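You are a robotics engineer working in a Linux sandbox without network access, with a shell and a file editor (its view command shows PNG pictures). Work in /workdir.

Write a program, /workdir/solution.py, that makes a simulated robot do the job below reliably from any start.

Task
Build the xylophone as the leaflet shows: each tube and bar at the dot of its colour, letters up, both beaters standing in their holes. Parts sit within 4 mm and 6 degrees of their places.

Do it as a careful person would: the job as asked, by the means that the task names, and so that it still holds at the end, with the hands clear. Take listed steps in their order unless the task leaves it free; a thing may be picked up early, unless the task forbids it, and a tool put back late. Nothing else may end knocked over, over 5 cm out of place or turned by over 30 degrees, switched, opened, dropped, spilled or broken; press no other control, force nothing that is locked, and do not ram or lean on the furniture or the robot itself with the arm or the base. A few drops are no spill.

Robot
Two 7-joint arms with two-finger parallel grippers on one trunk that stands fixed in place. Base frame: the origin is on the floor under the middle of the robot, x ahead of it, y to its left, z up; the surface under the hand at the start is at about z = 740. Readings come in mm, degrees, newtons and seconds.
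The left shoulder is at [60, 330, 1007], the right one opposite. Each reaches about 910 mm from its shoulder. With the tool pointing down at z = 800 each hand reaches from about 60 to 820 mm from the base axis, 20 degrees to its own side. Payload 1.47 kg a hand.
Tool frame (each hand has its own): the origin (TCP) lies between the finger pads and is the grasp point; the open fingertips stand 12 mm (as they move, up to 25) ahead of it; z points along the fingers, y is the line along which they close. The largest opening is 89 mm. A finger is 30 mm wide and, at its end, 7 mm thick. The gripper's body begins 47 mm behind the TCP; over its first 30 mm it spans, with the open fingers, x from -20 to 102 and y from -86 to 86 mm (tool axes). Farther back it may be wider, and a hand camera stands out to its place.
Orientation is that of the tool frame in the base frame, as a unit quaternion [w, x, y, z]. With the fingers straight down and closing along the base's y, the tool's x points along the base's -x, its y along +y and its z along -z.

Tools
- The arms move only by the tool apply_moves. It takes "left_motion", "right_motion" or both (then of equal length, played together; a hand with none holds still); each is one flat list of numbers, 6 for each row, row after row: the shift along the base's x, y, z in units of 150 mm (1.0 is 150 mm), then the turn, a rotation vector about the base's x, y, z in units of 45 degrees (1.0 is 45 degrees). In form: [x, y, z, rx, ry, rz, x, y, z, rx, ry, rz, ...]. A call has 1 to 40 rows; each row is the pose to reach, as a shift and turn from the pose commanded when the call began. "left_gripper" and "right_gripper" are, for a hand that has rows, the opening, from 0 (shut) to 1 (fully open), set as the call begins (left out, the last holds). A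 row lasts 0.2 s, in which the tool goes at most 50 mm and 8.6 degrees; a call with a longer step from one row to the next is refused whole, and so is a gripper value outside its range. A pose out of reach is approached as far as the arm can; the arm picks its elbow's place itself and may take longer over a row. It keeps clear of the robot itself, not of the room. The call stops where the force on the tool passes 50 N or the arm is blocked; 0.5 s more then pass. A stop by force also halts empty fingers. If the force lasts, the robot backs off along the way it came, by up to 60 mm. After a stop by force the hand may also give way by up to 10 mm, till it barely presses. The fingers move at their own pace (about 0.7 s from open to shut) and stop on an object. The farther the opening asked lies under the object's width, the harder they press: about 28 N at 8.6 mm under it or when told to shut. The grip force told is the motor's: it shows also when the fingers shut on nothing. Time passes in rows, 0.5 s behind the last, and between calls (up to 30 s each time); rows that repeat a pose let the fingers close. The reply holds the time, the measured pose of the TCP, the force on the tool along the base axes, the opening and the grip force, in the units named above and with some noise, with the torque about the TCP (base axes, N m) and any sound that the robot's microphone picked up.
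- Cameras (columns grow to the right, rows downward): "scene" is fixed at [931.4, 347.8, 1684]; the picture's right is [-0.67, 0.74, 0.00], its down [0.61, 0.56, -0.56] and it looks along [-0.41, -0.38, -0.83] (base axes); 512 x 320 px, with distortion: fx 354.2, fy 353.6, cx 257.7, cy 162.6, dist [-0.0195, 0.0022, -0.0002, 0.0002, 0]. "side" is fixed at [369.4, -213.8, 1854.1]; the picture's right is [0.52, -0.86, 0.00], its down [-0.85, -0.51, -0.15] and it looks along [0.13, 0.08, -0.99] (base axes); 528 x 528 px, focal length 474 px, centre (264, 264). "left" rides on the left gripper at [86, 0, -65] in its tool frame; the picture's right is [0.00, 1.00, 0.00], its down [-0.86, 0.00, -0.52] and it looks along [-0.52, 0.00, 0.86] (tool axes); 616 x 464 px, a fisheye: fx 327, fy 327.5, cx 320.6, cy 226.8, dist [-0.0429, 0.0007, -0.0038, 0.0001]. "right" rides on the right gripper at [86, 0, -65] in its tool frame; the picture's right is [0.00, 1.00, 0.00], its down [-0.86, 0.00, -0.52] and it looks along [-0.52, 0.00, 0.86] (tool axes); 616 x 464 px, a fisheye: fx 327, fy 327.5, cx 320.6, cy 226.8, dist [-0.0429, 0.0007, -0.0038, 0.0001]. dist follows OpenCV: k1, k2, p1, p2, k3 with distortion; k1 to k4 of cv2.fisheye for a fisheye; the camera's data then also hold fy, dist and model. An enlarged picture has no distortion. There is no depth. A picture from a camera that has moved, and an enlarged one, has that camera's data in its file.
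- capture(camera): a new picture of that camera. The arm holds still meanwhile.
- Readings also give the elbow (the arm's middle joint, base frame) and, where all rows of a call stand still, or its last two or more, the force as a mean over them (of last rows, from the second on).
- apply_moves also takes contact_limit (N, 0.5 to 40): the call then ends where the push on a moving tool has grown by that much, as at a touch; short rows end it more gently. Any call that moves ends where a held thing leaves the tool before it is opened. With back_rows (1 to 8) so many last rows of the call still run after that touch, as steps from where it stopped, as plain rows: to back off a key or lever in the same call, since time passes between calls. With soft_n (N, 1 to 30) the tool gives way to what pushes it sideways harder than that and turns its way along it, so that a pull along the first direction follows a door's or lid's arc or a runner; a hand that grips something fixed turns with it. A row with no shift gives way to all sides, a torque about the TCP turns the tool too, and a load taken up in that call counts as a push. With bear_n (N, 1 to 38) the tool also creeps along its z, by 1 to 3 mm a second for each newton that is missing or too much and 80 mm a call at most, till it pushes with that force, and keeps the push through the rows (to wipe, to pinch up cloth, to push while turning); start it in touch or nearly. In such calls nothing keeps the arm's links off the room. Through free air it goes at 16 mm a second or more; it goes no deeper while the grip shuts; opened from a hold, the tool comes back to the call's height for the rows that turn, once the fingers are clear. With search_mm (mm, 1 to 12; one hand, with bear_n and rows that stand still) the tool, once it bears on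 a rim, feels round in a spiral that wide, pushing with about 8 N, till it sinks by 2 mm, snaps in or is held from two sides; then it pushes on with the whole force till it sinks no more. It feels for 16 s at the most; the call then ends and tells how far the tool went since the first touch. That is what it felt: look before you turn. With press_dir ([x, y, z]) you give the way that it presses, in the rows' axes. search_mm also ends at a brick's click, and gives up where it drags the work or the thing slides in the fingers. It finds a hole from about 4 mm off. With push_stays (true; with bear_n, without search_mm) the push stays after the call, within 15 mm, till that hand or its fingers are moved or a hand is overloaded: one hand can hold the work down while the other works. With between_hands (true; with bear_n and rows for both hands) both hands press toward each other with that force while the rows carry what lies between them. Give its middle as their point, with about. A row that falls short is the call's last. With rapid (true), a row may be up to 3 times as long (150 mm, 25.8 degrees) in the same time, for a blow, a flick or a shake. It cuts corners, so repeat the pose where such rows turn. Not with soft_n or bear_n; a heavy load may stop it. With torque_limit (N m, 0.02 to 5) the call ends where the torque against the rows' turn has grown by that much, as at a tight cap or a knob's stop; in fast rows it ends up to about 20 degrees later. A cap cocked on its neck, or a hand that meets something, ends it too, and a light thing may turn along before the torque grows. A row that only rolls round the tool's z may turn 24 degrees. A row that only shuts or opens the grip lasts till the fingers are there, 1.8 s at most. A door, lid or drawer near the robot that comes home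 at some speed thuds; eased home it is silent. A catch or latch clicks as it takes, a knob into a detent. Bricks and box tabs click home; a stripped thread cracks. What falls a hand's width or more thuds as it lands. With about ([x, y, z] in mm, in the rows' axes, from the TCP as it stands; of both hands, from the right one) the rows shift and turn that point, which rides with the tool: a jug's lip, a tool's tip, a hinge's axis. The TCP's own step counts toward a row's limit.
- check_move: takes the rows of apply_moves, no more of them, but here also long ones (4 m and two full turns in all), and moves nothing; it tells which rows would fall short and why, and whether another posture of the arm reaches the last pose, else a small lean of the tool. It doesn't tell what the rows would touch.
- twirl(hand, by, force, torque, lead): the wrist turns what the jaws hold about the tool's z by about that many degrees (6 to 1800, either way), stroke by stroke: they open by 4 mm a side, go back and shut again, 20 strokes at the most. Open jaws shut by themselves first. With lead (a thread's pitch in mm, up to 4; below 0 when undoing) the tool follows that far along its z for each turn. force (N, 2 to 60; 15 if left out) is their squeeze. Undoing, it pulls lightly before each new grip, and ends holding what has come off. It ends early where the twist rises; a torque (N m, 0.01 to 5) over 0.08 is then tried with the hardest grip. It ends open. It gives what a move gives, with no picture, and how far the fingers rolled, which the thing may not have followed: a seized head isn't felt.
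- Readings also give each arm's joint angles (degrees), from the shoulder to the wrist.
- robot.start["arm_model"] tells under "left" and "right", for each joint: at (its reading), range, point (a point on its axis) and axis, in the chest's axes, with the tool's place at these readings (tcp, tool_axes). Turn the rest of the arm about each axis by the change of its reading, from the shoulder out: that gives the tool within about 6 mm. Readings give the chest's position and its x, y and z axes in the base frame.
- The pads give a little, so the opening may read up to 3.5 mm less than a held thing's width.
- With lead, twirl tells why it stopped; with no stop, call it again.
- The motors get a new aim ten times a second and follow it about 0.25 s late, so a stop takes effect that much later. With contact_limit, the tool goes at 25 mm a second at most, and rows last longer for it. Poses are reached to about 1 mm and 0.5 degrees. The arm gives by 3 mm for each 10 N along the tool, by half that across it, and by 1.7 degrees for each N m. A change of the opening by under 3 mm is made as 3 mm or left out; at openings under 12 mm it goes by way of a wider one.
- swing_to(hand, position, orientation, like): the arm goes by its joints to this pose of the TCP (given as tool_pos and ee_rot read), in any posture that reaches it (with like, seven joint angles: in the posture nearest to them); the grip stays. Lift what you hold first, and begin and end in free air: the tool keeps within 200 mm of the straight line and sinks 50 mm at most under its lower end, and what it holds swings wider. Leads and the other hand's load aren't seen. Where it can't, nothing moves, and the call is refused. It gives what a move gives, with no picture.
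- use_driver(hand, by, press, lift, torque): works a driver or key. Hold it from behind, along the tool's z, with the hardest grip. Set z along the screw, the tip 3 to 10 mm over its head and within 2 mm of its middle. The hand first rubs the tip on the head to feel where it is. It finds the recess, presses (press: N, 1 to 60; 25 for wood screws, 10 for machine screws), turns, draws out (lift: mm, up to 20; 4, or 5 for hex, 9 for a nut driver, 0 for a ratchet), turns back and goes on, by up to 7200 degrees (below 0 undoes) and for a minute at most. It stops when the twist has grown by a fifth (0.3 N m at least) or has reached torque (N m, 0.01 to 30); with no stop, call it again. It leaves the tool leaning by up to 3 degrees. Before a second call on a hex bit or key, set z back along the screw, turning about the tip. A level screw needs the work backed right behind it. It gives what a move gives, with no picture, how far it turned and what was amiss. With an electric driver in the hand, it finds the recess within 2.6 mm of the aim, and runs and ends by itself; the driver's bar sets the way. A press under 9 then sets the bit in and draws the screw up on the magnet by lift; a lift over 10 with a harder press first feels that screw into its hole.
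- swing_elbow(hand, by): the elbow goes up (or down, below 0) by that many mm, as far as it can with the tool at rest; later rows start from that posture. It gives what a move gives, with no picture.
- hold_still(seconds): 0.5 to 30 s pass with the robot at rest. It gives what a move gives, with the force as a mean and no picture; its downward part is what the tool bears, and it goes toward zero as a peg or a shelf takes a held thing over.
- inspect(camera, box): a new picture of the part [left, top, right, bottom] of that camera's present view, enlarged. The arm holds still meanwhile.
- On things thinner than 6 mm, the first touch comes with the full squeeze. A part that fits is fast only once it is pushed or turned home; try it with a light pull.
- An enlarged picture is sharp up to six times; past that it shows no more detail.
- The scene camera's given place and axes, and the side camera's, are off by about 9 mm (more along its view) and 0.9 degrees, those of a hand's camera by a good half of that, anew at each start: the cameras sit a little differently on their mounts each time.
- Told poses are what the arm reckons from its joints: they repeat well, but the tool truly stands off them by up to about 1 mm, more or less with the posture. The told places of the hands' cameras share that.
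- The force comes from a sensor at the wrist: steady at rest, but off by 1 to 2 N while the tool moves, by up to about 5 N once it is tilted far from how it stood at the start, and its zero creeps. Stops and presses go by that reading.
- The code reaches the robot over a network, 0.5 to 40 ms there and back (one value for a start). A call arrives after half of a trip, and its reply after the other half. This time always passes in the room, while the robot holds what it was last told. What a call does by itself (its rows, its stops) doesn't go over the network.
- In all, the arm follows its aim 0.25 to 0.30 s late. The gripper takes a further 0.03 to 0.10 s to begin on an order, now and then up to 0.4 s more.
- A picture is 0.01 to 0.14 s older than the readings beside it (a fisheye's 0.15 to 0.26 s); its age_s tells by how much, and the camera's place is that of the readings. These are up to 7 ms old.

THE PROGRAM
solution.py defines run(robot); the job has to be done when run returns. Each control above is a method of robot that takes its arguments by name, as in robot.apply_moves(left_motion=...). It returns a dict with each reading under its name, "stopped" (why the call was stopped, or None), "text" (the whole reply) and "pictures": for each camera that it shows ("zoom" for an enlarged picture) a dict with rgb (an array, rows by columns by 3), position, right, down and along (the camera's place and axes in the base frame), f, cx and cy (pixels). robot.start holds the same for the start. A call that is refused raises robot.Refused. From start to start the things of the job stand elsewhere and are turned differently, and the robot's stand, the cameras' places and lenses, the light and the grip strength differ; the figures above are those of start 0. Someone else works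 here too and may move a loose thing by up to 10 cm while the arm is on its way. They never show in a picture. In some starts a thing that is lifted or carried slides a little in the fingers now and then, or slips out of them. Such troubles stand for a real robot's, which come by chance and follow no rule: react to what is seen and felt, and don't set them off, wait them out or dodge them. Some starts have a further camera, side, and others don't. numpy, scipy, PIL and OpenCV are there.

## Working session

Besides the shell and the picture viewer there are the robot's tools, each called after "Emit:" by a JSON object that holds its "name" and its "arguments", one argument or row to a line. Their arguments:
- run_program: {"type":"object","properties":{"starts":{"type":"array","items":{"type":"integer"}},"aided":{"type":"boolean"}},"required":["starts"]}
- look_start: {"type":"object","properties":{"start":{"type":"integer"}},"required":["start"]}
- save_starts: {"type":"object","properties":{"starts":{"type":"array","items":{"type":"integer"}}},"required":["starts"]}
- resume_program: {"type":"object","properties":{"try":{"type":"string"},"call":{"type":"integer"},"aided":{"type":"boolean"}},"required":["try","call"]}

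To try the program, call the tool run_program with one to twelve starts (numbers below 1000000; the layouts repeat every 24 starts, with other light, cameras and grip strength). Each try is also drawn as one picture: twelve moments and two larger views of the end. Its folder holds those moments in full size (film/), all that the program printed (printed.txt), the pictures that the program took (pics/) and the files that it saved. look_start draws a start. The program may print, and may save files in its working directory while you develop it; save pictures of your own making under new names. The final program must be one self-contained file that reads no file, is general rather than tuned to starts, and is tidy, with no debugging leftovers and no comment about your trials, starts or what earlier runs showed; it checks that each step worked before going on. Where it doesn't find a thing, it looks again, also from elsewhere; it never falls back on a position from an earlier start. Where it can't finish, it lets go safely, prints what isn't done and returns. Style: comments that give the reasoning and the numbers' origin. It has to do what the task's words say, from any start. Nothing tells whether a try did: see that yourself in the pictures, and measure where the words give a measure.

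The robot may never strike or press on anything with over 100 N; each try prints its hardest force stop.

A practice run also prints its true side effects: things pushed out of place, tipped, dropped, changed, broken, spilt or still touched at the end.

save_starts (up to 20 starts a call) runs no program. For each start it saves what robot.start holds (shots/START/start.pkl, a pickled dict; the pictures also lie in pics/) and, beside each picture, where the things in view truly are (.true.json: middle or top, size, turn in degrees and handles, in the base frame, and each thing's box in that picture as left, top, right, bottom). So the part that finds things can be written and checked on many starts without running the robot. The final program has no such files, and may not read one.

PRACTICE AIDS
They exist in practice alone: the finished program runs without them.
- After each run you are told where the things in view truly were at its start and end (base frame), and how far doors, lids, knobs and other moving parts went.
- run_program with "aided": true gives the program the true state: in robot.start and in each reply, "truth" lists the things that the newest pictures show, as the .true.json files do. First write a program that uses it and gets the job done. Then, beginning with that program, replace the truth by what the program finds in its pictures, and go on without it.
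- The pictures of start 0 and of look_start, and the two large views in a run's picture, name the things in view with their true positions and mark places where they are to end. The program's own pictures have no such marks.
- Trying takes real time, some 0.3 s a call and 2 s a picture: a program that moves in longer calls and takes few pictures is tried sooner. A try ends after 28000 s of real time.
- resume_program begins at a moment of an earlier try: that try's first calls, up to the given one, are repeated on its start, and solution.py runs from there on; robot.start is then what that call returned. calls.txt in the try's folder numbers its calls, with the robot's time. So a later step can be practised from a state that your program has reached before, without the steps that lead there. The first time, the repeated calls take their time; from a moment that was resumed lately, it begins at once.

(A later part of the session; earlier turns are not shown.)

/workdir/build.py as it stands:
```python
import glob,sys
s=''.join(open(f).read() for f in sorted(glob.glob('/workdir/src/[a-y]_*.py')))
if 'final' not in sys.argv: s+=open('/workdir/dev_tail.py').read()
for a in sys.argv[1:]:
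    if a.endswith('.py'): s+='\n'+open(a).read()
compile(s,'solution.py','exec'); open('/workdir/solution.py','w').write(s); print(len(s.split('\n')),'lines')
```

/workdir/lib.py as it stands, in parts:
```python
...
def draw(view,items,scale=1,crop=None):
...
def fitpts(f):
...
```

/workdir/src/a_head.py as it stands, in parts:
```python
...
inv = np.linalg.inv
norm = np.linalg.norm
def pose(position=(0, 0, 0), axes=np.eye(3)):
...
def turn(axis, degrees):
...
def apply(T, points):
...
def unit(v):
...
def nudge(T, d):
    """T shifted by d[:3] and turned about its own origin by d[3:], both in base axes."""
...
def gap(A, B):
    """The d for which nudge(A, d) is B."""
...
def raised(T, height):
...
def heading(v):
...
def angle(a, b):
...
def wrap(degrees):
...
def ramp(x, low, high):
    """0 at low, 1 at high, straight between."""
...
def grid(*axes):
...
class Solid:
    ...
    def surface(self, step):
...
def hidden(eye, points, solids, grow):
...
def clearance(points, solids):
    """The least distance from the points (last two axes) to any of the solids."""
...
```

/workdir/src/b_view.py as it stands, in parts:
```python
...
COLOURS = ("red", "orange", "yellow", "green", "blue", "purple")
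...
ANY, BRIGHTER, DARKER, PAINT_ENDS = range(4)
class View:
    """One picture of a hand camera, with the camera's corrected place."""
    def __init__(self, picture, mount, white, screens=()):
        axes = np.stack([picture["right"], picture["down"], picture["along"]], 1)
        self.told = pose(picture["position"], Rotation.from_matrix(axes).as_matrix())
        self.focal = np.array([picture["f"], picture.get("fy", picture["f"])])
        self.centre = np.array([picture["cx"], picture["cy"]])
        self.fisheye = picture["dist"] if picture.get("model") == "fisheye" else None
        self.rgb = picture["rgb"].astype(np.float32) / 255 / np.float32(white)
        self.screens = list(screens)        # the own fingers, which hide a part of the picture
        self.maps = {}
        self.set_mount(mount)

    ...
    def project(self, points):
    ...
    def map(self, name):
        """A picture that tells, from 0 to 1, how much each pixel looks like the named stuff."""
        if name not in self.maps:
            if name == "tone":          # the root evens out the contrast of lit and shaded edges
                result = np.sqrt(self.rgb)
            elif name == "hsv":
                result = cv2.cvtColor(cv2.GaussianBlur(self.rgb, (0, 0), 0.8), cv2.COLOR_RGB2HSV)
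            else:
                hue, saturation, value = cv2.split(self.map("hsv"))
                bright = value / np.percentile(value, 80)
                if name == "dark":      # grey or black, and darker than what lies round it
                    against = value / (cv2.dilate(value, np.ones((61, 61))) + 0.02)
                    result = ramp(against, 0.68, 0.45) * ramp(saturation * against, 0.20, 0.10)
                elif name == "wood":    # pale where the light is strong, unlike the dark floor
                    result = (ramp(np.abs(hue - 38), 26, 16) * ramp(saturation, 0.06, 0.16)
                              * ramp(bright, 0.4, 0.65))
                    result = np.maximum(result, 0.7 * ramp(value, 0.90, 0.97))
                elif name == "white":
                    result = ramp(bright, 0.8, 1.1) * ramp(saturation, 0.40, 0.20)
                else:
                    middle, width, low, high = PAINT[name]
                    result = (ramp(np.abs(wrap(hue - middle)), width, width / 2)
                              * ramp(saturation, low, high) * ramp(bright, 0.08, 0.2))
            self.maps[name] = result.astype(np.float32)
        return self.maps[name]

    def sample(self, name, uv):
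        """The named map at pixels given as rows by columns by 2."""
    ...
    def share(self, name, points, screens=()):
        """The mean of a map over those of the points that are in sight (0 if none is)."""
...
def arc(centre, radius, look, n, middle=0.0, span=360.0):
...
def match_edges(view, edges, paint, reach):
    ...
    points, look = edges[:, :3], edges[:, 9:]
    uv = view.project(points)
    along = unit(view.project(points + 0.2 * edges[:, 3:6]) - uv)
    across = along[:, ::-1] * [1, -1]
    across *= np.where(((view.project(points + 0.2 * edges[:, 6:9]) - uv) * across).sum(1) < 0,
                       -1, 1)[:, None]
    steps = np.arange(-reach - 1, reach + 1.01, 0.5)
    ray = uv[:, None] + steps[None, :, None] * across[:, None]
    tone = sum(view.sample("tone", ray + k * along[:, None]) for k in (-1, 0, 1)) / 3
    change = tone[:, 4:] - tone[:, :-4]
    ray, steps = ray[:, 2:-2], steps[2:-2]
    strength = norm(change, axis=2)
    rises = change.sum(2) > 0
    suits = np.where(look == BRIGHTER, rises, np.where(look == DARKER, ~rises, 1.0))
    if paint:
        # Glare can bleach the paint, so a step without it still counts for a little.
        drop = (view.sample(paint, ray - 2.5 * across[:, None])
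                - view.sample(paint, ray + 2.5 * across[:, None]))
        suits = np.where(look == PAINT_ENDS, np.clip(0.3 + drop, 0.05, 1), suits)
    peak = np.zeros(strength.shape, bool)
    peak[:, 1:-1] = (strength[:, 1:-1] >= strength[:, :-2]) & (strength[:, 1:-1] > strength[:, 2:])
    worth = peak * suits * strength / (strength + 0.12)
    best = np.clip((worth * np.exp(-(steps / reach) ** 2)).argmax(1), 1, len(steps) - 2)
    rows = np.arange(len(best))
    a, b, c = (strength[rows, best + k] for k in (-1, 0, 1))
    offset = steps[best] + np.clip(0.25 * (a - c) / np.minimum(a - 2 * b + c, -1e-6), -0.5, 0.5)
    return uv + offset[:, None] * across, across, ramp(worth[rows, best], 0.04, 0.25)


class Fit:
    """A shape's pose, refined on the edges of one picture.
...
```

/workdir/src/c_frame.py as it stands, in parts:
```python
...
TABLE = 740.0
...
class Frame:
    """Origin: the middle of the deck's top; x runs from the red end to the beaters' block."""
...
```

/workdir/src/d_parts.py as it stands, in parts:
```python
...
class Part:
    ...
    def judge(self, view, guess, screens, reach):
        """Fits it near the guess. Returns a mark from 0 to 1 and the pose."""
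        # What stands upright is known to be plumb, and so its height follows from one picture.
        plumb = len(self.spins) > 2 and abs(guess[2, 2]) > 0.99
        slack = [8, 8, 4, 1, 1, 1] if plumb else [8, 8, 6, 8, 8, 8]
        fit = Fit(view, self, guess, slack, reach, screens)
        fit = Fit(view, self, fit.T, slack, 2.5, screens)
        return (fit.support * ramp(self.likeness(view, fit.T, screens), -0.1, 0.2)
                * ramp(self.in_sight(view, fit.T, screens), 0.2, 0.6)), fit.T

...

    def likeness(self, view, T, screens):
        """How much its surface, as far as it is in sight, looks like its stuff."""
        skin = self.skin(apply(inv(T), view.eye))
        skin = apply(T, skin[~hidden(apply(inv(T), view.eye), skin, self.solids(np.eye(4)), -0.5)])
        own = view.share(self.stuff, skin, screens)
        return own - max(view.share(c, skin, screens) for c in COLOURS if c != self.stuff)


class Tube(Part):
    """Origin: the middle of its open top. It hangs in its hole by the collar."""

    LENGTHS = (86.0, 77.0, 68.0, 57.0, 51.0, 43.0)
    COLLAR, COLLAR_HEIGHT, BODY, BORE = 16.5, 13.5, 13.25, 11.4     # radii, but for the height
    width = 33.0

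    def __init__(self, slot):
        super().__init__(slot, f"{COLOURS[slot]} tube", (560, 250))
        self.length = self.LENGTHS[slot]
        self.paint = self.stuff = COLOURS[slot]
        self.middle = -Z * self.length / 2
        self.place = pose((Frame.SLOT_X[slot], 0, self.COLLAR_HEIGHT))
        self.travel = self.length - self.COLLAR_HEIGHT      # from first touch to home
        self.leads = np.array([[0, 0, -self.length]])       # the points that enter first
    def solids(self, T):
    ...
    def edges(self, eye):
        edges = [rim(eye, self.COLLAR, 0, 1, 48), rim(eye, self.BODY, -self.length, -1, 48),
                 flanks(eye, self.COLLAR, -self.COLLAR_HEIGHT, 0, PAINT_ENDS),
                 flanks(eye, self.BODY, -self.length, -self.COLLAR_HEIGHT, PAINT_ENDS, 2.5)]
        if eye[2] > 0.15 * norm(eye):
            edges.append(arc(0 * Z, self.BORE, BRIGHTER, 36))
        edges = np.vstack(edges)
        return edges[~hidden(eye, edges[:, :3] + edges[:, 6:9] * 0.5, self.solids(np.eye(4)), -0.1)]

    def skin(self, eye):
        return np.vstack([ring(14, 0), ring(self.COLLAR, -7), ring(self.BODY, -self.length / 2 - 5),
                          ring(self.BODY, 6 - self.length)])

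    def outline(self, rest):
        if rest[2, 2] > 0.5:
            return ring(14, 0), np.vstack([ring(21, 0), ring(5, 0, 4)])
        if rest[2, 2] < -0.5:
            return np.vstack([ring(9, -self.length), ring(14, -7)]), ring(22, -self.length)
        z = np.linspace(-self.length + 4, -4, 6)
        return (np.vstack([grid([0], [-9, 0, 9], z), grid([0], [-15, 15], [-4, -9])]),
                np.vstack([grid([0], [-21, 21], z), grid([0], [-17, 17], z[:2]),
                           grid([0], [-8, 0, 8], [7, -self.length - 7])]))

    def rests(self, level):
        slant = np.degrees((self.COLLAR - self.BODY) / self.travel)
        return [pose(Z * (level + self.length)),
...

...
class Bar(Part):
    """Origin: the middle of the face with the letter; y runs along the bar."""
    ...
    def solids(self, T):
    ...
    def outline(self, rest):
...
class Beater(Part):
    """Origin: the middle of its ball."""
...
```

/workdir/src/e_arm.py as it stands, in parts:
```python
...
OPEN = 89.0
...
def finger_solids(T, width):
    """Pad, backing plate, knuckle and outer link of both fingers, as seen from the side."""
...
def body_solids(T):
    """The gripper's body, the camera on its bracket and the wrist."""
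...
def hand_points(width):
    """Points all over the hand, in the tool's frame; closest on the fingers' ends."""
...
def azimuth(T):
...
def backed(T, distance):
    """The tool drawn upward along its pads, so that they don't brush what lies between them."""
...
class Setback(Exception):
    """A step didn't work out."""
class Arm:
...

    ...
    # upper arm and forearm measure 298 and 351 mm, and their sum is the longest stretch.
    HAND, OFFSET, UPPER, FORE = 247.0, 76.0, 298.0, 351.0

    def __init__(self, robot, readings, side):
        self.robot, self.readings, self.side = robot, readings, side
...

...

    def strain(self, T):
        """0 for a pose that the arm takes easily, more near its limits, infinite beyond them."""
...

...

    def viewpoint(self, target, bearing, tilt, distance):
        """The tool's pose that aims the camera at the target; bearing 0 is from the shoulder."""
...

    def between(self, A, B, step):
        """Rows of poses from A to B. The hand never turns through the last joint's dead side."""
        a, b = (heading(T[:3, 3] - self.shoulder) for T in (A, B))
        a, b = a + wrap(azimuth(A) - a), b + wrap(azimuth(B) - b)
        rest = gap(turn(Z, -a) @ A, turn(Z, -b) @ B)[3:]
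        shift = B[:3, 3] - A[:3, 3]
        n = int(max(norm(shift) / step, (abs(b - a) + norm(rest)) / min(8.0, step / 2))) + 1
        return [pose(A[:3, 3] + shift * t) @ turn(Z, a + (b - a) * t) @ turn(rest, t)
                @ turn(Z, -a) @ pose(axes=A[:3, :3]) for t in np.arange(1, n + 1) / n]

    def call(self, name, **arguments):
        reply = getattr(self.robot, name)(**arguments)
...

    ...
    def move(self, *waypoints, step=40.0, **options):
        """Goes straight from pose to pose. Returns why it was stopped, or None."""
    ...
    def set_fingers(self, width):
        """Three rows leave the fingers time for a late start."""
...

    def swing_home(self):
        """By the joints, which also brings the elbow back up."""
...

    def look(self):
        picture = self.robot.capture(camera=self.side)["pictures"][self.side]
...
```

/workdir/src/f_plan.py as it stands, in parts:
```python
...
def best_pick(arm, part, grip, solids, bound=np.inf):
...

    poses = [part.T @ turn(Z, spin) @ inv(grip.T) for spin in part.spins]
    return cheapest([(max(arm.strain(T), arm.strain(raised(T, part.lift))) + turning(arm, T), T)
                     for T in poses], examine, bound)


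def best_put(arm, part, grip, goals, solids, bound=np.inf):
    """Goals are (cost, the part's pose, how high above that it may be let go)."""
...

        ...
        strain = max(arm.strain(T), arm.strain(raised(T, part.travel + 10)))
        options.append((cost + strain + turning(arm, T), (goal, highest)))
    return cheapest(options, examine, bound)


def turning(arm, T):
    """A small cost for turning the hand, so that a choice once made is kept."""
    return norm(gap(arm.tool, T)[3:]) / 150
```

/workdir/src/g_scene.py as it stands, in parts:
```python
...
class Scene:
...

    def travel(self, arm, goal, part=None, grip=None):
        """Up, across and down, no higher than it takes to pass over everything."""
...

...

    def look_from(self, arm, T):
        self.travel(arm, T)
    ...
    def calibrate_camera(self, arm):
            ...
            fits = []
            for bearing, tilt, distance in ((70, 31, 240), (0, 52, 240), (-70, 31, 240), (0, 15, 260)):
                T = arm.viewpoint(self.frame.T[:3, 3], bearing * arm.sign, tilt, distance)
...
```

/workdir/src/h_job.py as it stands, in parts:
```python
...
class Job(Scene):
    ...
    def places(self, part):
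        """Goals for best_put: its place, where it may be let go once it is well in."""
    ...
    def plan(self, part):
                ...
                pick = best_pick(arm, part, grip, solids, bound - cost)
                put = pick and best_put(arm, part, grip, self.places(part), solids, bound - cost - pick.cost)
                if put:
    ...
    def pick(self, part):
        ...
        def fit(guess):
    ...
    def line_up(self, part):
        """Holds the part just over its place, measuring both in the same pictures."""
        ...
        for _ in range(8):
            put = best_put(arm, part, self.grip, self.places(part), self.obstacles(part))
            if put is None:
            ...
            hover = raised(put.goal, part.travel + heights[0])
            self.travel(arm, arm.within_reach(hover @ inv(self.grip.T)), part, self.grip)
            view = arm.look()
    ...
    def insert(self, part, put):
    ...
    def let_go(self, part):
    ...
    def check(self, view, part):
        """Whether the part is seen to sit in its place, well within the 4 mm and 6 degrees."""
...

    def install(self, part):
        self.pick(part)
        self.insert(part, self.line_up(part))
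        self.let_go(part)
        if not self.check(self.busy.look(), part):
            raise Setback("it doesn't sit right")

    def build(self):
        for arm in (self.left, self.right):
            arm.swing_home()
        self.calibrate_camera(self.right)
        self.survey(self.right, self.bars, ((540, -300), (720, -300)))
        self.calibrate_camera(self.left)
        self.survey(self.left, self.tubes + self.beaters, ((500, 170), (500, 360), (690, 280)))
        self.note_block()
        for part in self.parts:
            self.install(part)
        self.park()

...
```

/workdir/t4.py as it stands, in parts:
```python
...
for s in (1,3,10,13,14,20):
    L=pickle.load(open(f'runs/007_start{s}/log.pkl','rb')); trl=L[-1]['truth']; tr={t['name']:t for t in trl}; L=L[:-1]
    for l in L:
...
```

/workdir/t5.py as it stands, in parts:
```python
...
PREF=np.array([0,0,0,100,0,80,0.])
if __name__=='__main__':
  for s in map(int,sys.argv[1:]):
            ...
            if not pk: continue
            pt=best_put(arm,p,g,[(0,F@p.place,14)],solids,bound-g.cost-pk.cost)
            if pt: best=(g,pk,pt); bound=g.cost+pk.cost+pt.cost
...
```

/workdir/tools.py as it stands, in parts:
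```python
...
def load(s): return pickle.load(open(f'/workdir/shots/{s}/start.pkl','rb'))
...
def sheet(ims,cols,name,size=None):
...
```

```bash
cd /workdir; ls runs/008_start0/pics | tr '\n' ' ' | cut -c1-300; cat > dbg.py <<'E'
from lib import *
import sys,os
PARTS=[*[Tube(i) for i in range(6)],*[Bar(i) for i in range(6)],Beater(0),Beater(1)]; BY={p.name:p for p in PARTS}; BY['frame']=Frame()
class Run:
    def __init__(s,name):
        s.dir=sorted(glob.glob(f'/workdir/runs/{name}*'))[-1]; s.V,s.F=pickle.load(open(s.dir+'/log.pkl','rb'))
        s.files=sorted(f for f in glob.glob(s.dir+'/pics/*.png') if not os.path.basename(f).startswith('000'))
        s.files=s.files[len(s.files)-len(s.V):]
    def view(s,i):
        d=s.V[i]; pic=dict(d['pic'],rgb=cv2.imread(s.files[i])[...,::-1].copy())
        v=View(pic,d['mount'],d['white'],finger_solids(d['tool'],d['width'])+body_solids(d['tool'])[:1]); v.d=d; return v
    def screens(s,i,name):
        d=s.V[i]; out=[] if name=='frame' or d['frame'] is None else Frame().solids(d['frame'])
        for p,(T,_) in zip(PARTS,d['parts']):
            if T is not None and p.name!=name: out+=p.solids(T)
        return out
    def best(s,i,name):
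        f=[f for f in s.F if f[0]==i and f[1]==name]; return max(f,key=lambda f:f[3]*min(1,f[4]/60)) if f else None
def crop(v,fit,size=400,pad=1.25):
    uv=v.project(apply(fit.T,fit.points)); c=(uv.max(0)+uv.min(0))/2; r=max(20,(uv.max(0)-uv.min(0)).max()/2*pad); k=size/(2*r)
    M=np.array([[k,0,size/2-k*c[0]],[0,k,size/2-k*c[1]]]); im=cv2.warpAffine((np.clip(v.rgb,0,1)*255).astype(np.uint8),M,(size,size),flags=cv2.INTER_CUBIC)
    for P,col in fitpts(fit):
        for u in v.project(P): cv2.circle(im,tuple(np.round((u@M[:,:2].T+M[:,2])*8).astype(int)),9,col,-1,cv2.LINE_AA,3)
    return im
def label(im,t): cv2.putText(im,t,(4,14),0,.45,(255,255,0),1,cv2.LINE_AA); return im
if __name__=='__main__':
    ims=[]; r=None
    for a in sys.argv[1:]:
        if ':' not in a: r=Run(a); continue
        i,name=a.split(':'); i=int(i); v=r.view(i); name=name.replace('_',' ')
        if not name: ims.append(label(draw(v,[]),a)); continue
        b=r.best(i,name); f=Fit(v,BY[name],b[2],[.01]*6,1,r.screens(i,name)); ims.append(label(crop(v,f),f'{a} {f.support:.2f}'))
    sheet(ims,4 if max(i.shape[1] for i in ims)<500 else 3,'a')
E
python3 dbg.py 008 14:red_tube 14:green_tube 14:yellow_tube 14:beater_1 13:yellow_tube 13:blue_tube 5:yellow_bar 5:green_bar
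```

```text
000_left.json 000_left.png 000_right.json 000_right.png 000_scene.json 000_scene.png 000_side.json 000_side.png 005_right.json 005_right.png 008_right.json 008_right.png 011_right.json 011_right.png 014_right.json 014_right.png 016_right.json 016_right.png 019_right.json 019_right.png 022_right.jsonTraceback (most recent call last):
  File "/workdir/dbg.py", line 32, in <module>
    b=r.best(i,name); f=Fit(v,BY[name],b[2],[.01]*6,1,r.screens(i,name)); ims.append(label(crop(v,f),f'{a} {f.support:.2f}'))
                                       ~^^^
TypeError: 'NoneType' object is not subscriptable
```

```bash
cd /workdir; sed -i 's/b=r.best(i,name); f=Fit/b=r.best(i,name)\n        if b is None: print("no fit",a); continue\n        f=Fit/' dbg.py; python3 dbg.py 008 14:red_tube 14:green_tube 14:yellow_tube 14:beater_1 13:yellow_tube 13:blue_tube 5:yellow_bar 5:green_bar 6:green_bar
```

```text
no fit 14:yellow_tube
```

View /workdir/v/a.png

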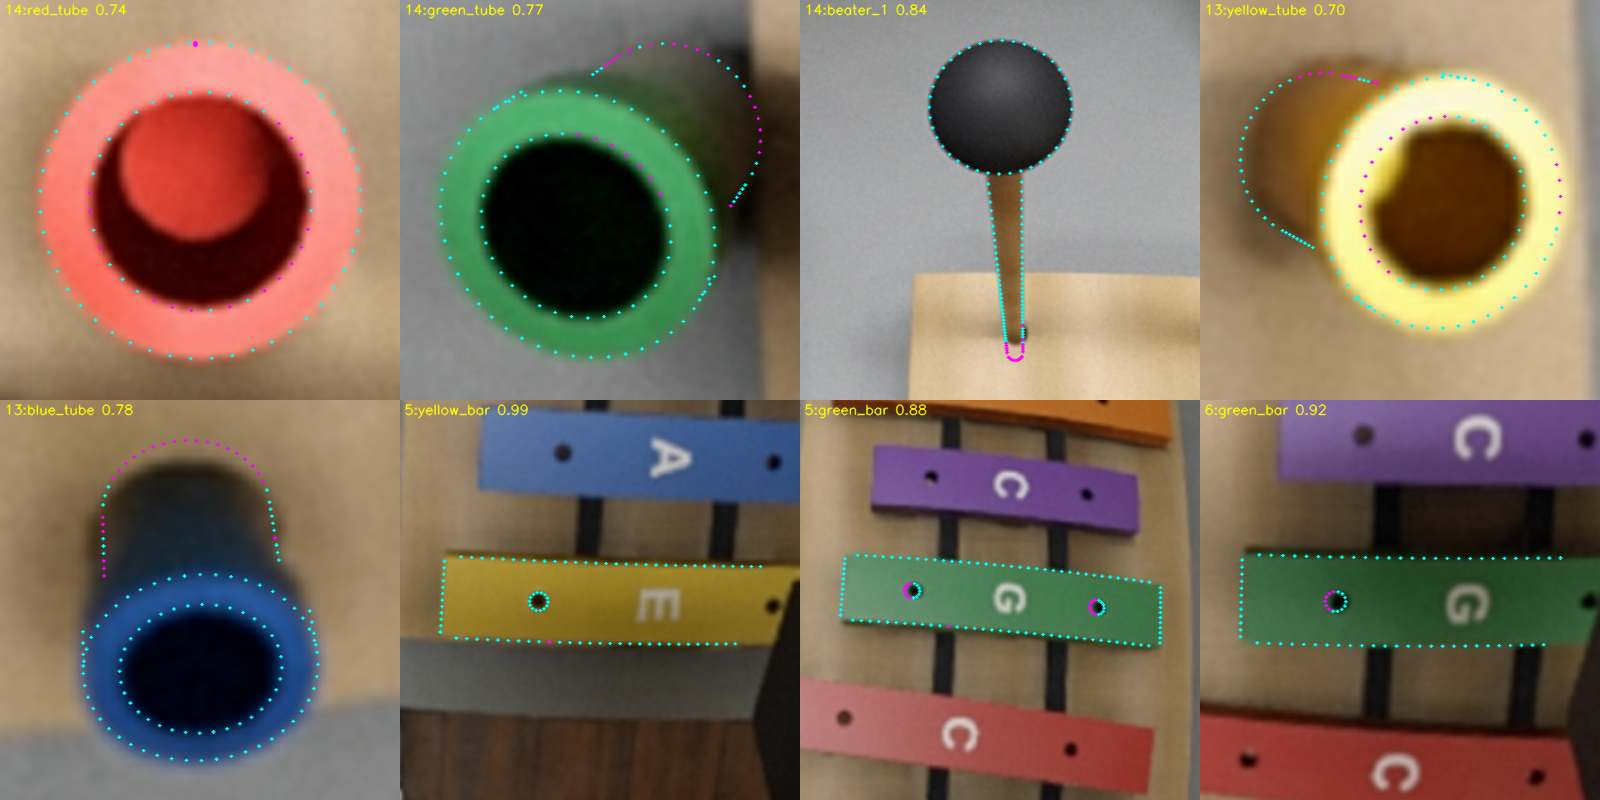

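```bash
cd /workdir
python3 - <<'E'
def sub(p,a,b,n=1):
    s=open(p).read(); assert a in s,(p,a); open(p,'w').write(s.replace(a,b)) 
def between(p,a,b,new):
    s=open(p).read(); i=s.index(a); j=s.index(b,i); open(p,'w').write(s[:i]+new+s[j:])
p='src/e_arm.py'
between(p,'    def strain(self, T):','    def viewpoint(','''    def wrist(self, T):
        """Where the wrist is for that pose of the tool, counted from the shoulder."""
        axis = T[:3, 2]
        last = T[:3, 3] - self.HAND * axis - self.shoulder
        return last - self.OFFSET * unit(last - axis * (last @ axis))

    def twist(self, T):
        """About the last joint's angle, which ends at 175 degrees each way."""
        return wrap(azimuth(T) - heading(T[:3, 3] - self.HAND * T[:3, 2] - self.shoulder))

    def strain(self, T):
        """0 for a pose that the arm takes easily, more near its limits, infinite beyond them."""
        wrist, twist = self.wrist(T), abs(self.twist(T))
        stretch = norm(wrist)
        if not 190 < stretch < self.LONGEST or twist > 150 or T[2, 2] > 0.1:
            return np.inf
        # With the elbow up, the hand must stay bent down or aside from the forearm's line (13
        # degrees off the elbow's axis). Beyond it the wrist flips, and the arm loses reach.
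        out = wrist / stretch
        up = unit(Z - out * out[2])
        dip = np.radians(13) + np.arccos(
            (self.FORE ** 2 + stretch ** 2 - self.UPPER ** 2) / (2 * self.FORE * stretch))
        down, aside = np.degrees(np.arcsin(
            [-(out * np.sin(dip) + up * np.cos(dip)), np.cross(out, up)] @ T[:3, 2]))
        bend = np.hypot(down, aside) if down > 0 else abs(aside) + down / 2
        return (2 * ramp(stretch, 590, self.LONGEST) ** 2 + ramp(twist, 20, 150)
                + 8 * ramp(bend, 38, 5) ** 2)

    def within_reach(self, T):
        """T, drawn toward the shoulder as far as it takes."""
        for _ in range(60):
            if norm(self.wrist(T)) < self.LONGEST:
                break
            T = pose(5 * unit((self.shoulder - T[:3, 3]) * [1, 1, 0])) @ T
        return T

''')
sub(p,"    HAND, OFFSET, UPPER, FORE = 247.0, 76.0, 298.0, 351.0\n","    HAND, OFFSET, UPPER, FORE = 247.0, 76.0, 298.0, 351.0\n    LONGEST = UPPER + FORE - 9\n")
between(p,'    def between(self','    def call(','''    def between(self, A, B, step):
        """Rows of poses from A to B. The tool's axis takes the shortest way, and the roll about
        it the way that stays within the last joint's range."""
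        shift = B[:3, 3] - A[:3, 3]
        swing = unit(np.cross(A[:3, 2], B[:3, 2])) * angle(A[:3, 2], B[:3, 2])
        expected = self.twist(A) - self.twist(B)
        roll = expected + wrap(heading((inv(turn(swing, 1) @ A) @ B)[:2, 0]) - expected)
        n = int(max(norm(shift) / step, np.hypot(norm(swing), roll) / min(7.5, step / 2))) + 1
        return [nudge(A, np.r_[shift, swing] * t) @ turn(Z, roll * t) for t in np.arange(1, n + 1) / n]

''')
between(p,'    def swing_home(','    def look(','''    def swing(self, T):
        """Goes by the joints into the posture with the elbow up and the wrist bent down."""
        x, y, z, w = Rotation.from_matrix(T[:3, :3]).as_quat().tolist()
        like = [-self.sign * heading(self.wrist(T)), 0, 0, 100, 0, 90, self.sign * self.twist(T)]
        return self.call("swing_to", hand=self.side, position=T[:3, 3].tolist(),
                         orientation=[w, x, y, z], like=[float(joint) for joint in like])

''')
p='src/g_scene.py'
between(p,'    def travel(self','    def look_from(','''    def travel(self, arm, goal):
        """Takes an empty hand to the goal: on a long way up, across by the joints, and down."""
        if self.busy not in (None, arm):
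            self.park()
        self.busy = arm
        start = arm.tool
        if norm(gap(start, goal)) < 70:
            return self.carry(goal)
        # A swing may sink by 50 mm. Nothing stands higher than the beaters, wherever they are.
        top = max([TABLE + 180, *(p.T[2, 3] for p in self.beaters if p.T is not None)]) + 75
        up, over = (arm.within_reach(raised(T, max(0, top - apply(T, hand_points(OPEN))[:, 2].min())))
                    for T in (start, goal))
        stopped = norm(gap(start, up)) > 5 and arm.move(up)
        try:
            stopped = stopped or arm.swing(over)
        except arm.robot.Refused:
            stopped = arm.move(over)
        stopped = stopped or arm.move(goal)
        if stopped:
            raise Setback(f"the {arm.side} arm was stopped ({stopped})")

    def carry(self, goal, load=()):
        """Up, straight across and down, no higher than it takes to pass over everything."""
        arm = self.busy
        points = np.vstack([hand_points(round(arm.width))[::4], *(s.surface(8) for s in load)])
        start, solids = arm.tool, self.solids()

        def free(poses):
            return clearance(np.vstack([apply(T, points) for T in poses]), solids)

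        need = min(20, 0.7 * free([start]), 0.7 * free([goal]))
        level = max(start[2, 3], goal[2, 3])
        if norm(gap(start, goal)) > 70:     # clear of the boards and other low things
            level = max(level, *(TABLE + 60 + T[2, 3] - apply(T, points)[:, 2].min() for T in (start, goal)))
        for level in np.arange(level, max(level + 1, TABLE + 480), 20):
            route = [start, *(arm.within_reach(raised(T, level - T[2, 3])) for T in (start, goal)), goal]
            if all(free(arm.between(A, B, 16)) > need for A, B in zip(route, route[1:])):
                break
        stopped = arm.move(*(B for A, B in zip(route, route[1:]) if norm(gap(A, B)) > 0.01))
        if stopped:
            raise Setback(f"the {arm.side} arm was stopped ({stopped})")

    def park(self):
        if self.busy:
            self.travel(self.busy, self.busy.home)
            self.busy = None

''')
sub(p,"((70, 31, 240), (0, 52, 240), (-70, 31, 240), (0, 15, 260))","((70, 31, 240), (-40, 52, 250), (-70, 31, 240), (0, 15, 260))")
p='src/h_job.py'
sub(p,"self.travel(arm, arm.within_reach(hover @ inv(self.grip.T)), part, self.grip)","self.carry(arm.within_reach(hover @ inv(self.grip.T)), part.solids(self.grip.T))")
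sub(p,"arm.swing_home()","arm.swing(arm.home)")
sub(p,"put = pick and best_put(arm, part, grip, self.places(part), solids, bound - cost - pick.cost)","put = pick and best_put(arm, pick.tool, part, grip, self.places(part), solids,\n                                        bound - cost - pick.cost)")
sub(p,"put = best_put(arm, part, self.grip,","put = best_put(arm, arm.tool, part, self.grip,")
between(p,'    def install(','    def build(','''    def install(self, part):
        for _ in range(3):
            try:
                self.pick(part)
                self.insert(part, self.line_up(part))
                self.let_go(part)
                if self.check(self.busy.look(), part):
                    return
            except Setback as setback:
                print(f"{part.name}: {setback}")
                if self.grip and self.busy.width > 10:
                    raise
                self.grip = None
                self.busy.set_fingers(part.width + 16)
                self.busy.move(backed(self.busy.tool, 30))
        raise Setback("gave up")

''')
p='src/f_plan.py'
sub(p,"def best_put(arm, part,","def best_put(arm, start, part,")
sub(p,"cost + strain + turning(arm, T)","cost + strain + turning(start, T)")
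sub(p,"+ turning(arm, T), T)","+ turning(arm.tool, T), T)")
sub(p,"def turning(arm, T):","def turning(A, B):")
sub(p,"norm(gap(arm.tool, T)[3:]) / 150","norm(gap(A, B)[3:]) / 150")
p='src/b_view.py'
between(p,'    tone = sum(view.sample("tone"','    suits = np.where(look == BRIGHTER','''    rgb = sum(view.sample("rgb", ray + k * along[:, None]) for k in (-1, 0, 1)) / 3
    change = np.sqrt(rgb[:, 4:]) - np.sqrt(rgb[:, :-4])     # the root lifts edges in the shade
    ray, steps = ray[:, 2:-2], steps[2:-2]
    strength = norm(change, axis=2)
    rises = change.sum(2) > 0
''')
between(p,'    best = np.clip((worth','    return uv + offset','''    best = (worth * np.exp(-(steps / reach) ** 2)).argmax(1)
    # The root also shifts an edge toward its dark side, so its place comes from the plain values.
    rows = np.arange(len(best))
    plain = norm(rgb[:, 4:] - rgb[:, :-4], axis=2)
    near = np.clip(best[:, None] + np.arange(-2, 3), 1, len(steps) - 2)
    top = near[rows, plain[rows[:, None], near].argmax(1)]
    a, b, c = (plain[rows, top + k] for k in (-1, 0, 1))
    offset = steps[top] + np.clip(0.25 * (a - c) / np.minimum(a - 2 * b + c, -1e-6), -0.25, 0.25)
''')
sub(p,'''            if name == "tone":          # the root evens out the contrast of lit and shaded edges
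                result = np.sqrt(self.rgb)
            elif name == "hsv":
                result = cv2.cvtColor(cv2.GaussianBlur(self.rgb, (0, 0), 0.8), cv2.COLOR_RGB2HSV)
            else:
''','''            if 1:
''')
sub(p,"        self.maps = {}\n",'''        self.maps = {"rgb": self.rgb,
                     "hsv": cv2.cvtColor(cv2.GaussianBlur(self.rgb, (0, 0), 0.8), cv2.COLOR_RGB2HSV)}
''')
s=open(p).read(); i=s.index('            if 1:\n'); j=s.index('            self.maps[name] = result')
body=s[i:j].split('\n')[1:]; s=s[:i]+'\n'.join(l[4:] if l else l for l in body)+s[j:]; open(p,'w').write(s)
p='src/d_parts.py'
sub(p,'''        edges = np.vstack(edges)
        return edges[~hidden(eye, edges[:, :3] + edges[:, 6:9] * 0.5, self.solids(np.eye(4)), -0.1)]
''','''        edges = np.vstack(edges)
        edges = edges[~hidden(eye, edges[:, :3] + edges[:, 6:9] * 0.5, self.solids(np.eye(4)), -0.1)]
        # The floor, as far as it shows through the mouth, tells well how the tube leans.
        floor = arc(Z * (self.FLOOR - self.length), self.BORE, DARKER, 36)
        mouth = eye + (floor[:, :3] - eye) * eye[2] / (eye[2] - floor[:, 2:3])
        return np.vstack([edges, floor[(norm(mouth, axis=1) < self.BORE - 1.2) & (eye[2] > 0)]])
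''')
sub(p,"    width = 33.0\n","    FLOOR = 2.0\n    width = 33.0\n")
sub(p,'''        own = view.share(self.stuff, skin, screens)
        return own - max(view.share(c, skin, screens) for c in COLOURS if c != self.stuff)
''','''        # Glare and deep shade show no colour, and the side walls reflect what lies round them.
        value = view.sample("hsv", view.project(skin)[None])[0, :, 2]
        shares = {c: view.share(c, skin[value > 0.12] if self.paint else skin, screens)
                  for c in {*COLOURS, self.stuff}}
        return shares.pop(self.stuff) - 0.5 * max(shares.values())
''')
E
sed -i "s/,('SAYS '+R\['text'\]\[:400\].replace('\\\\n',' | ')) if r or 'short' in R\['text'\] else '')/)/" dev_tail.py; grep -c SAYS dev_tail.py
sed -i 's/pt=best_put(arm,p,g/pt=best_put(arm,pk.tool,p,g/' t5.py
python3 dbg.py 008 14:red_tube >/dev/null; cat > t6.py <<'E'
from dbg import *
r=Run('008')
for i,n in ((14,'red tube'),(14,'green tube'),(14,'beater 1'),(13,'yellow tube'),(13,'blue tube'),(13,'red tube'),(5,'yellow bar'),(5,'green bar')):
    v=r.view(i); p=BY[n]; b=r.best(i,n); sc=r.screens(i,n); m,T=p.judge(v,b[2],sc,4)
    skin=apply(T,p.skin(apply(inv(T),v.eye)))
    print(n,round(m,2),np.round(T[:3,3],1),round(p.likeness(v,T,sc),2),np.round(v.sample('hsv',v.project(skin)[None])[0,::5],2).tolist() if 'yellow t' in n or 'beater' in n else '')
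E
python3 t6.py; python3 build.py
```

```text
0
red tube 0.92 [633.9 274.1 833.9] 0.93 
green tube 0.79 [586.8 329.3 796.4] 0.58 
beater 1 0.27 [707.1 277.4 918.7] 0.0 [[165.0800018310547, 0.009999999776482582, 0.6100000143051147], [25.09000015258789, 0.05999999865889549, 0.6100000143051147], [207.0399932861328, 0.019999999552965164, 0.6299999952316284]]
yellow tube 0.53 [635.1 196.3 815.3] 0.1 [[55.54999923706055, 0.4300000071525574, 0.9800000190734863], [57.540000915527344, 0.17000000178813934, 0.9900000095367432], [57.349998474121094, 0.4099999964237213, 0.9800000190734863], [56.540000915527344, 0.2800000011920929, 0.9800000190734863], [38.349998474121094, 0.8199999928474426, 0.550000011920929], [27.06999969482422, 1.0, 0.30000001192092896], [34.220001220703125, 0.7300000190734863, 0.5799999833106995], [56.79999923706055, 0.38999998569488525, 0.9800000190734863], [44.7599983215332, 0.44999998807907104, 0.8399999737739563], [31.700000762939453, 0.6100000143051147, 0.3400000035762787]]
blue tube 0.8 [490.7 276.1 789.1] 0.52 
red tube 0.88 [634.5 275.8 830. ] 0.44 
yellow bar 0.99 [ 453.3 -380.3  766.5] 0.98 
green bar 0.94 [ 628.2 -379.8  764.6] 0.84 
1469 lines
```

```bash
cd /workdir
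cat > ed.py <<'E'
def sub(p,a,b):
    p='/workdir/'+p; s=open(p).read(); assert a in s,(p,a); open(p,'w').write(s.replace(a,b))
def between(p,a,b,new):
    p='/workdir/'+p; s=open(p).read(); i=s.index(a); j=s.index(b,i) if b else len(s); open(p,'w').write(s[:i]+new+s[j:])
E
python3 - <<'E'
from ed import *
p='src/d_parts.py'
between(p,'    def likeness(self','class Tube','''    def likeness(self, view, T, screens):
        """How much its upper side looks like its stuff. Its walls reflect what lies round it."""
        upper = apply(T, self.outline(T)[0])
        shares = {c: view.share(c, upper, screens) for c in {*COLOURS, self.stuff}}
        return shares.pop(self.stuff) - max(shares.values())


''')
for k in range(3): between(p,'    def skin(self','    def outline','')
between(p,'''        z = np.linspace(-self.length + 4, -4, 6)''','    def rests','''        z, up = np.linspace(-self.length + 4, -4, 6), turn(Z, heading(rest[2]))
        return (apply(up, np.vstack([grid([10], [-8, 0, 8], z), grid([8], [-13, 13], [-4, -9])])),
                apply(up, np.vstack([grid([0], [-21, 21], z), grid([0], [-17, 17], z[:2]),
                                     grid([0], [-8, 0, 8], [7, -self.length - 7])])))

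''')
sub(p,"ramp(self.likeness(view, fit.T, screens), -0.1, 0.2)","ramp(self.likeness(view, fit.T, screens), 0, 0.25)")
p='src/b_view.py'
between(p,'            elif name == "white":','            else:','')
sub(p,'''                          * ramp(saturation, low, high) * ramp(bright, 0.08, 0.2))
''','''                          * ramp(saturation, low, high) * ramp(bright, 0.08, 0.2))
                if name == "yellow":    # glare turns this paint, and no other, quite white
                    result = np.maximum(result, 0.4 * ramp(value, 0.85, 0.95) * ramp(saturation, 0.3, 0.2))
''')
E
python3 build.py
```

```text
1454 lines
```

Emit:
{"name": "run_program", "arguments": {
  "starts": [0],
  "aided": true
}}

```text
start 0: the program ran to its end; ended at 135 s after 90 calls; force stops 0; side effects: none; picture: runs/009_start0/film.png
truly, at the start (base frame, mm): xylophone frame middle [599.0, -98.0, 810.0], turned 172.0 degrees; red resonator middle [635.0, 275.0, 788.0], turned -90.0 degrees; red bar middle [564.0, -357.0, 760.0], turned 176.0 degrees; orange resonator middle [513.0, 97.0, 778.0], turned 161.0 degrees; orange bar middle [745.0, -377.0, 760.0], turned -180.0 degrees; yellow resonator middle [635.0, 195.0, 779.0], turned -90.0 degrees; yellow bar middle [455.0, -379.0, 760.0], turned -180.0 degrees; green resonator middle [588.0, 329.0, 769.0], turned -123.0 degrees; green bar middle [629.0, -378.0, 760.0], turned -180.0 degrees; blue resonator middle [495.0, 275.0, 771.0], turned -90.0 degrees; blue bar middle [513.0, -379.0, 760.0], turned -180.0 degrees; purple resonator middle [647.0, 112.0, 761.0], turned -58.0 degrees; purple bar middle [687.0, -377.0, 760.0], turned -180.0 degrees; xylophone beater middle [707.0, 276.0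, 838.0], turned -90.0 degrees; xylophone beater middle [705.0, 195.0, 838.0], turned -90.0 degrees; tube board middle [595.0, 235.0, 762.0], turned -90.0 degrees
truly, at the end (base frame, mm): xylophone frame middle [599.0, -98.0, 810.0], turned 172.0 degrees; red resonator middle [736.0, -117.0, 809.0], turned -69.0 degrees; red bar middle [564.0, -357.0, 760.0], turned 176.0 degrees; orange resonator middle [559.0, 58.0, 755.0], turned -136.0 degrees; orange bar middle [745.0, -377.0, 760.0], turned -180.0 degrees; yellow resonator middle [635.0, 195.0, 779.0], turned -90.0 degrees; yellow bar middle [455.0, -379.0, 760.0], turned -180.0 degrees; green resonator middle [588.0, 329.0, 769.0], turned -123.0 degrees; green bar middle [629.0, -378.0, 760.0], turned -180.0 degrees; blue resonator middle [495.0, 275.0, 771.0], turned -90.0 degrees; blue bar middle [513.0, -379.0, 760.0], turned -180.0 degrees; purple resonator middle [647.0, 112.0, 761.0], turned -58.0 degrees; purple bar middle [687.0, -377.0, 760.0], turned -180.0 degrees; xylophone beater middle [707.0, 276.0, 838.0], turned -90.0 degrees; xylophone beater middle [705.0, 195.0, 837.0], turned -90.0 degrees; tube board middle [595.0, 235.0, 762.0], turned -90.0 degrees
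orange tube: the left arm was stopped (stopped in row 6 (left hand): the held thing left the tool; the commanded pose is now the measured one)
orange tube: no grip on it is free and in reach
orange tube: no grip on it is free and in reach
gave up
```

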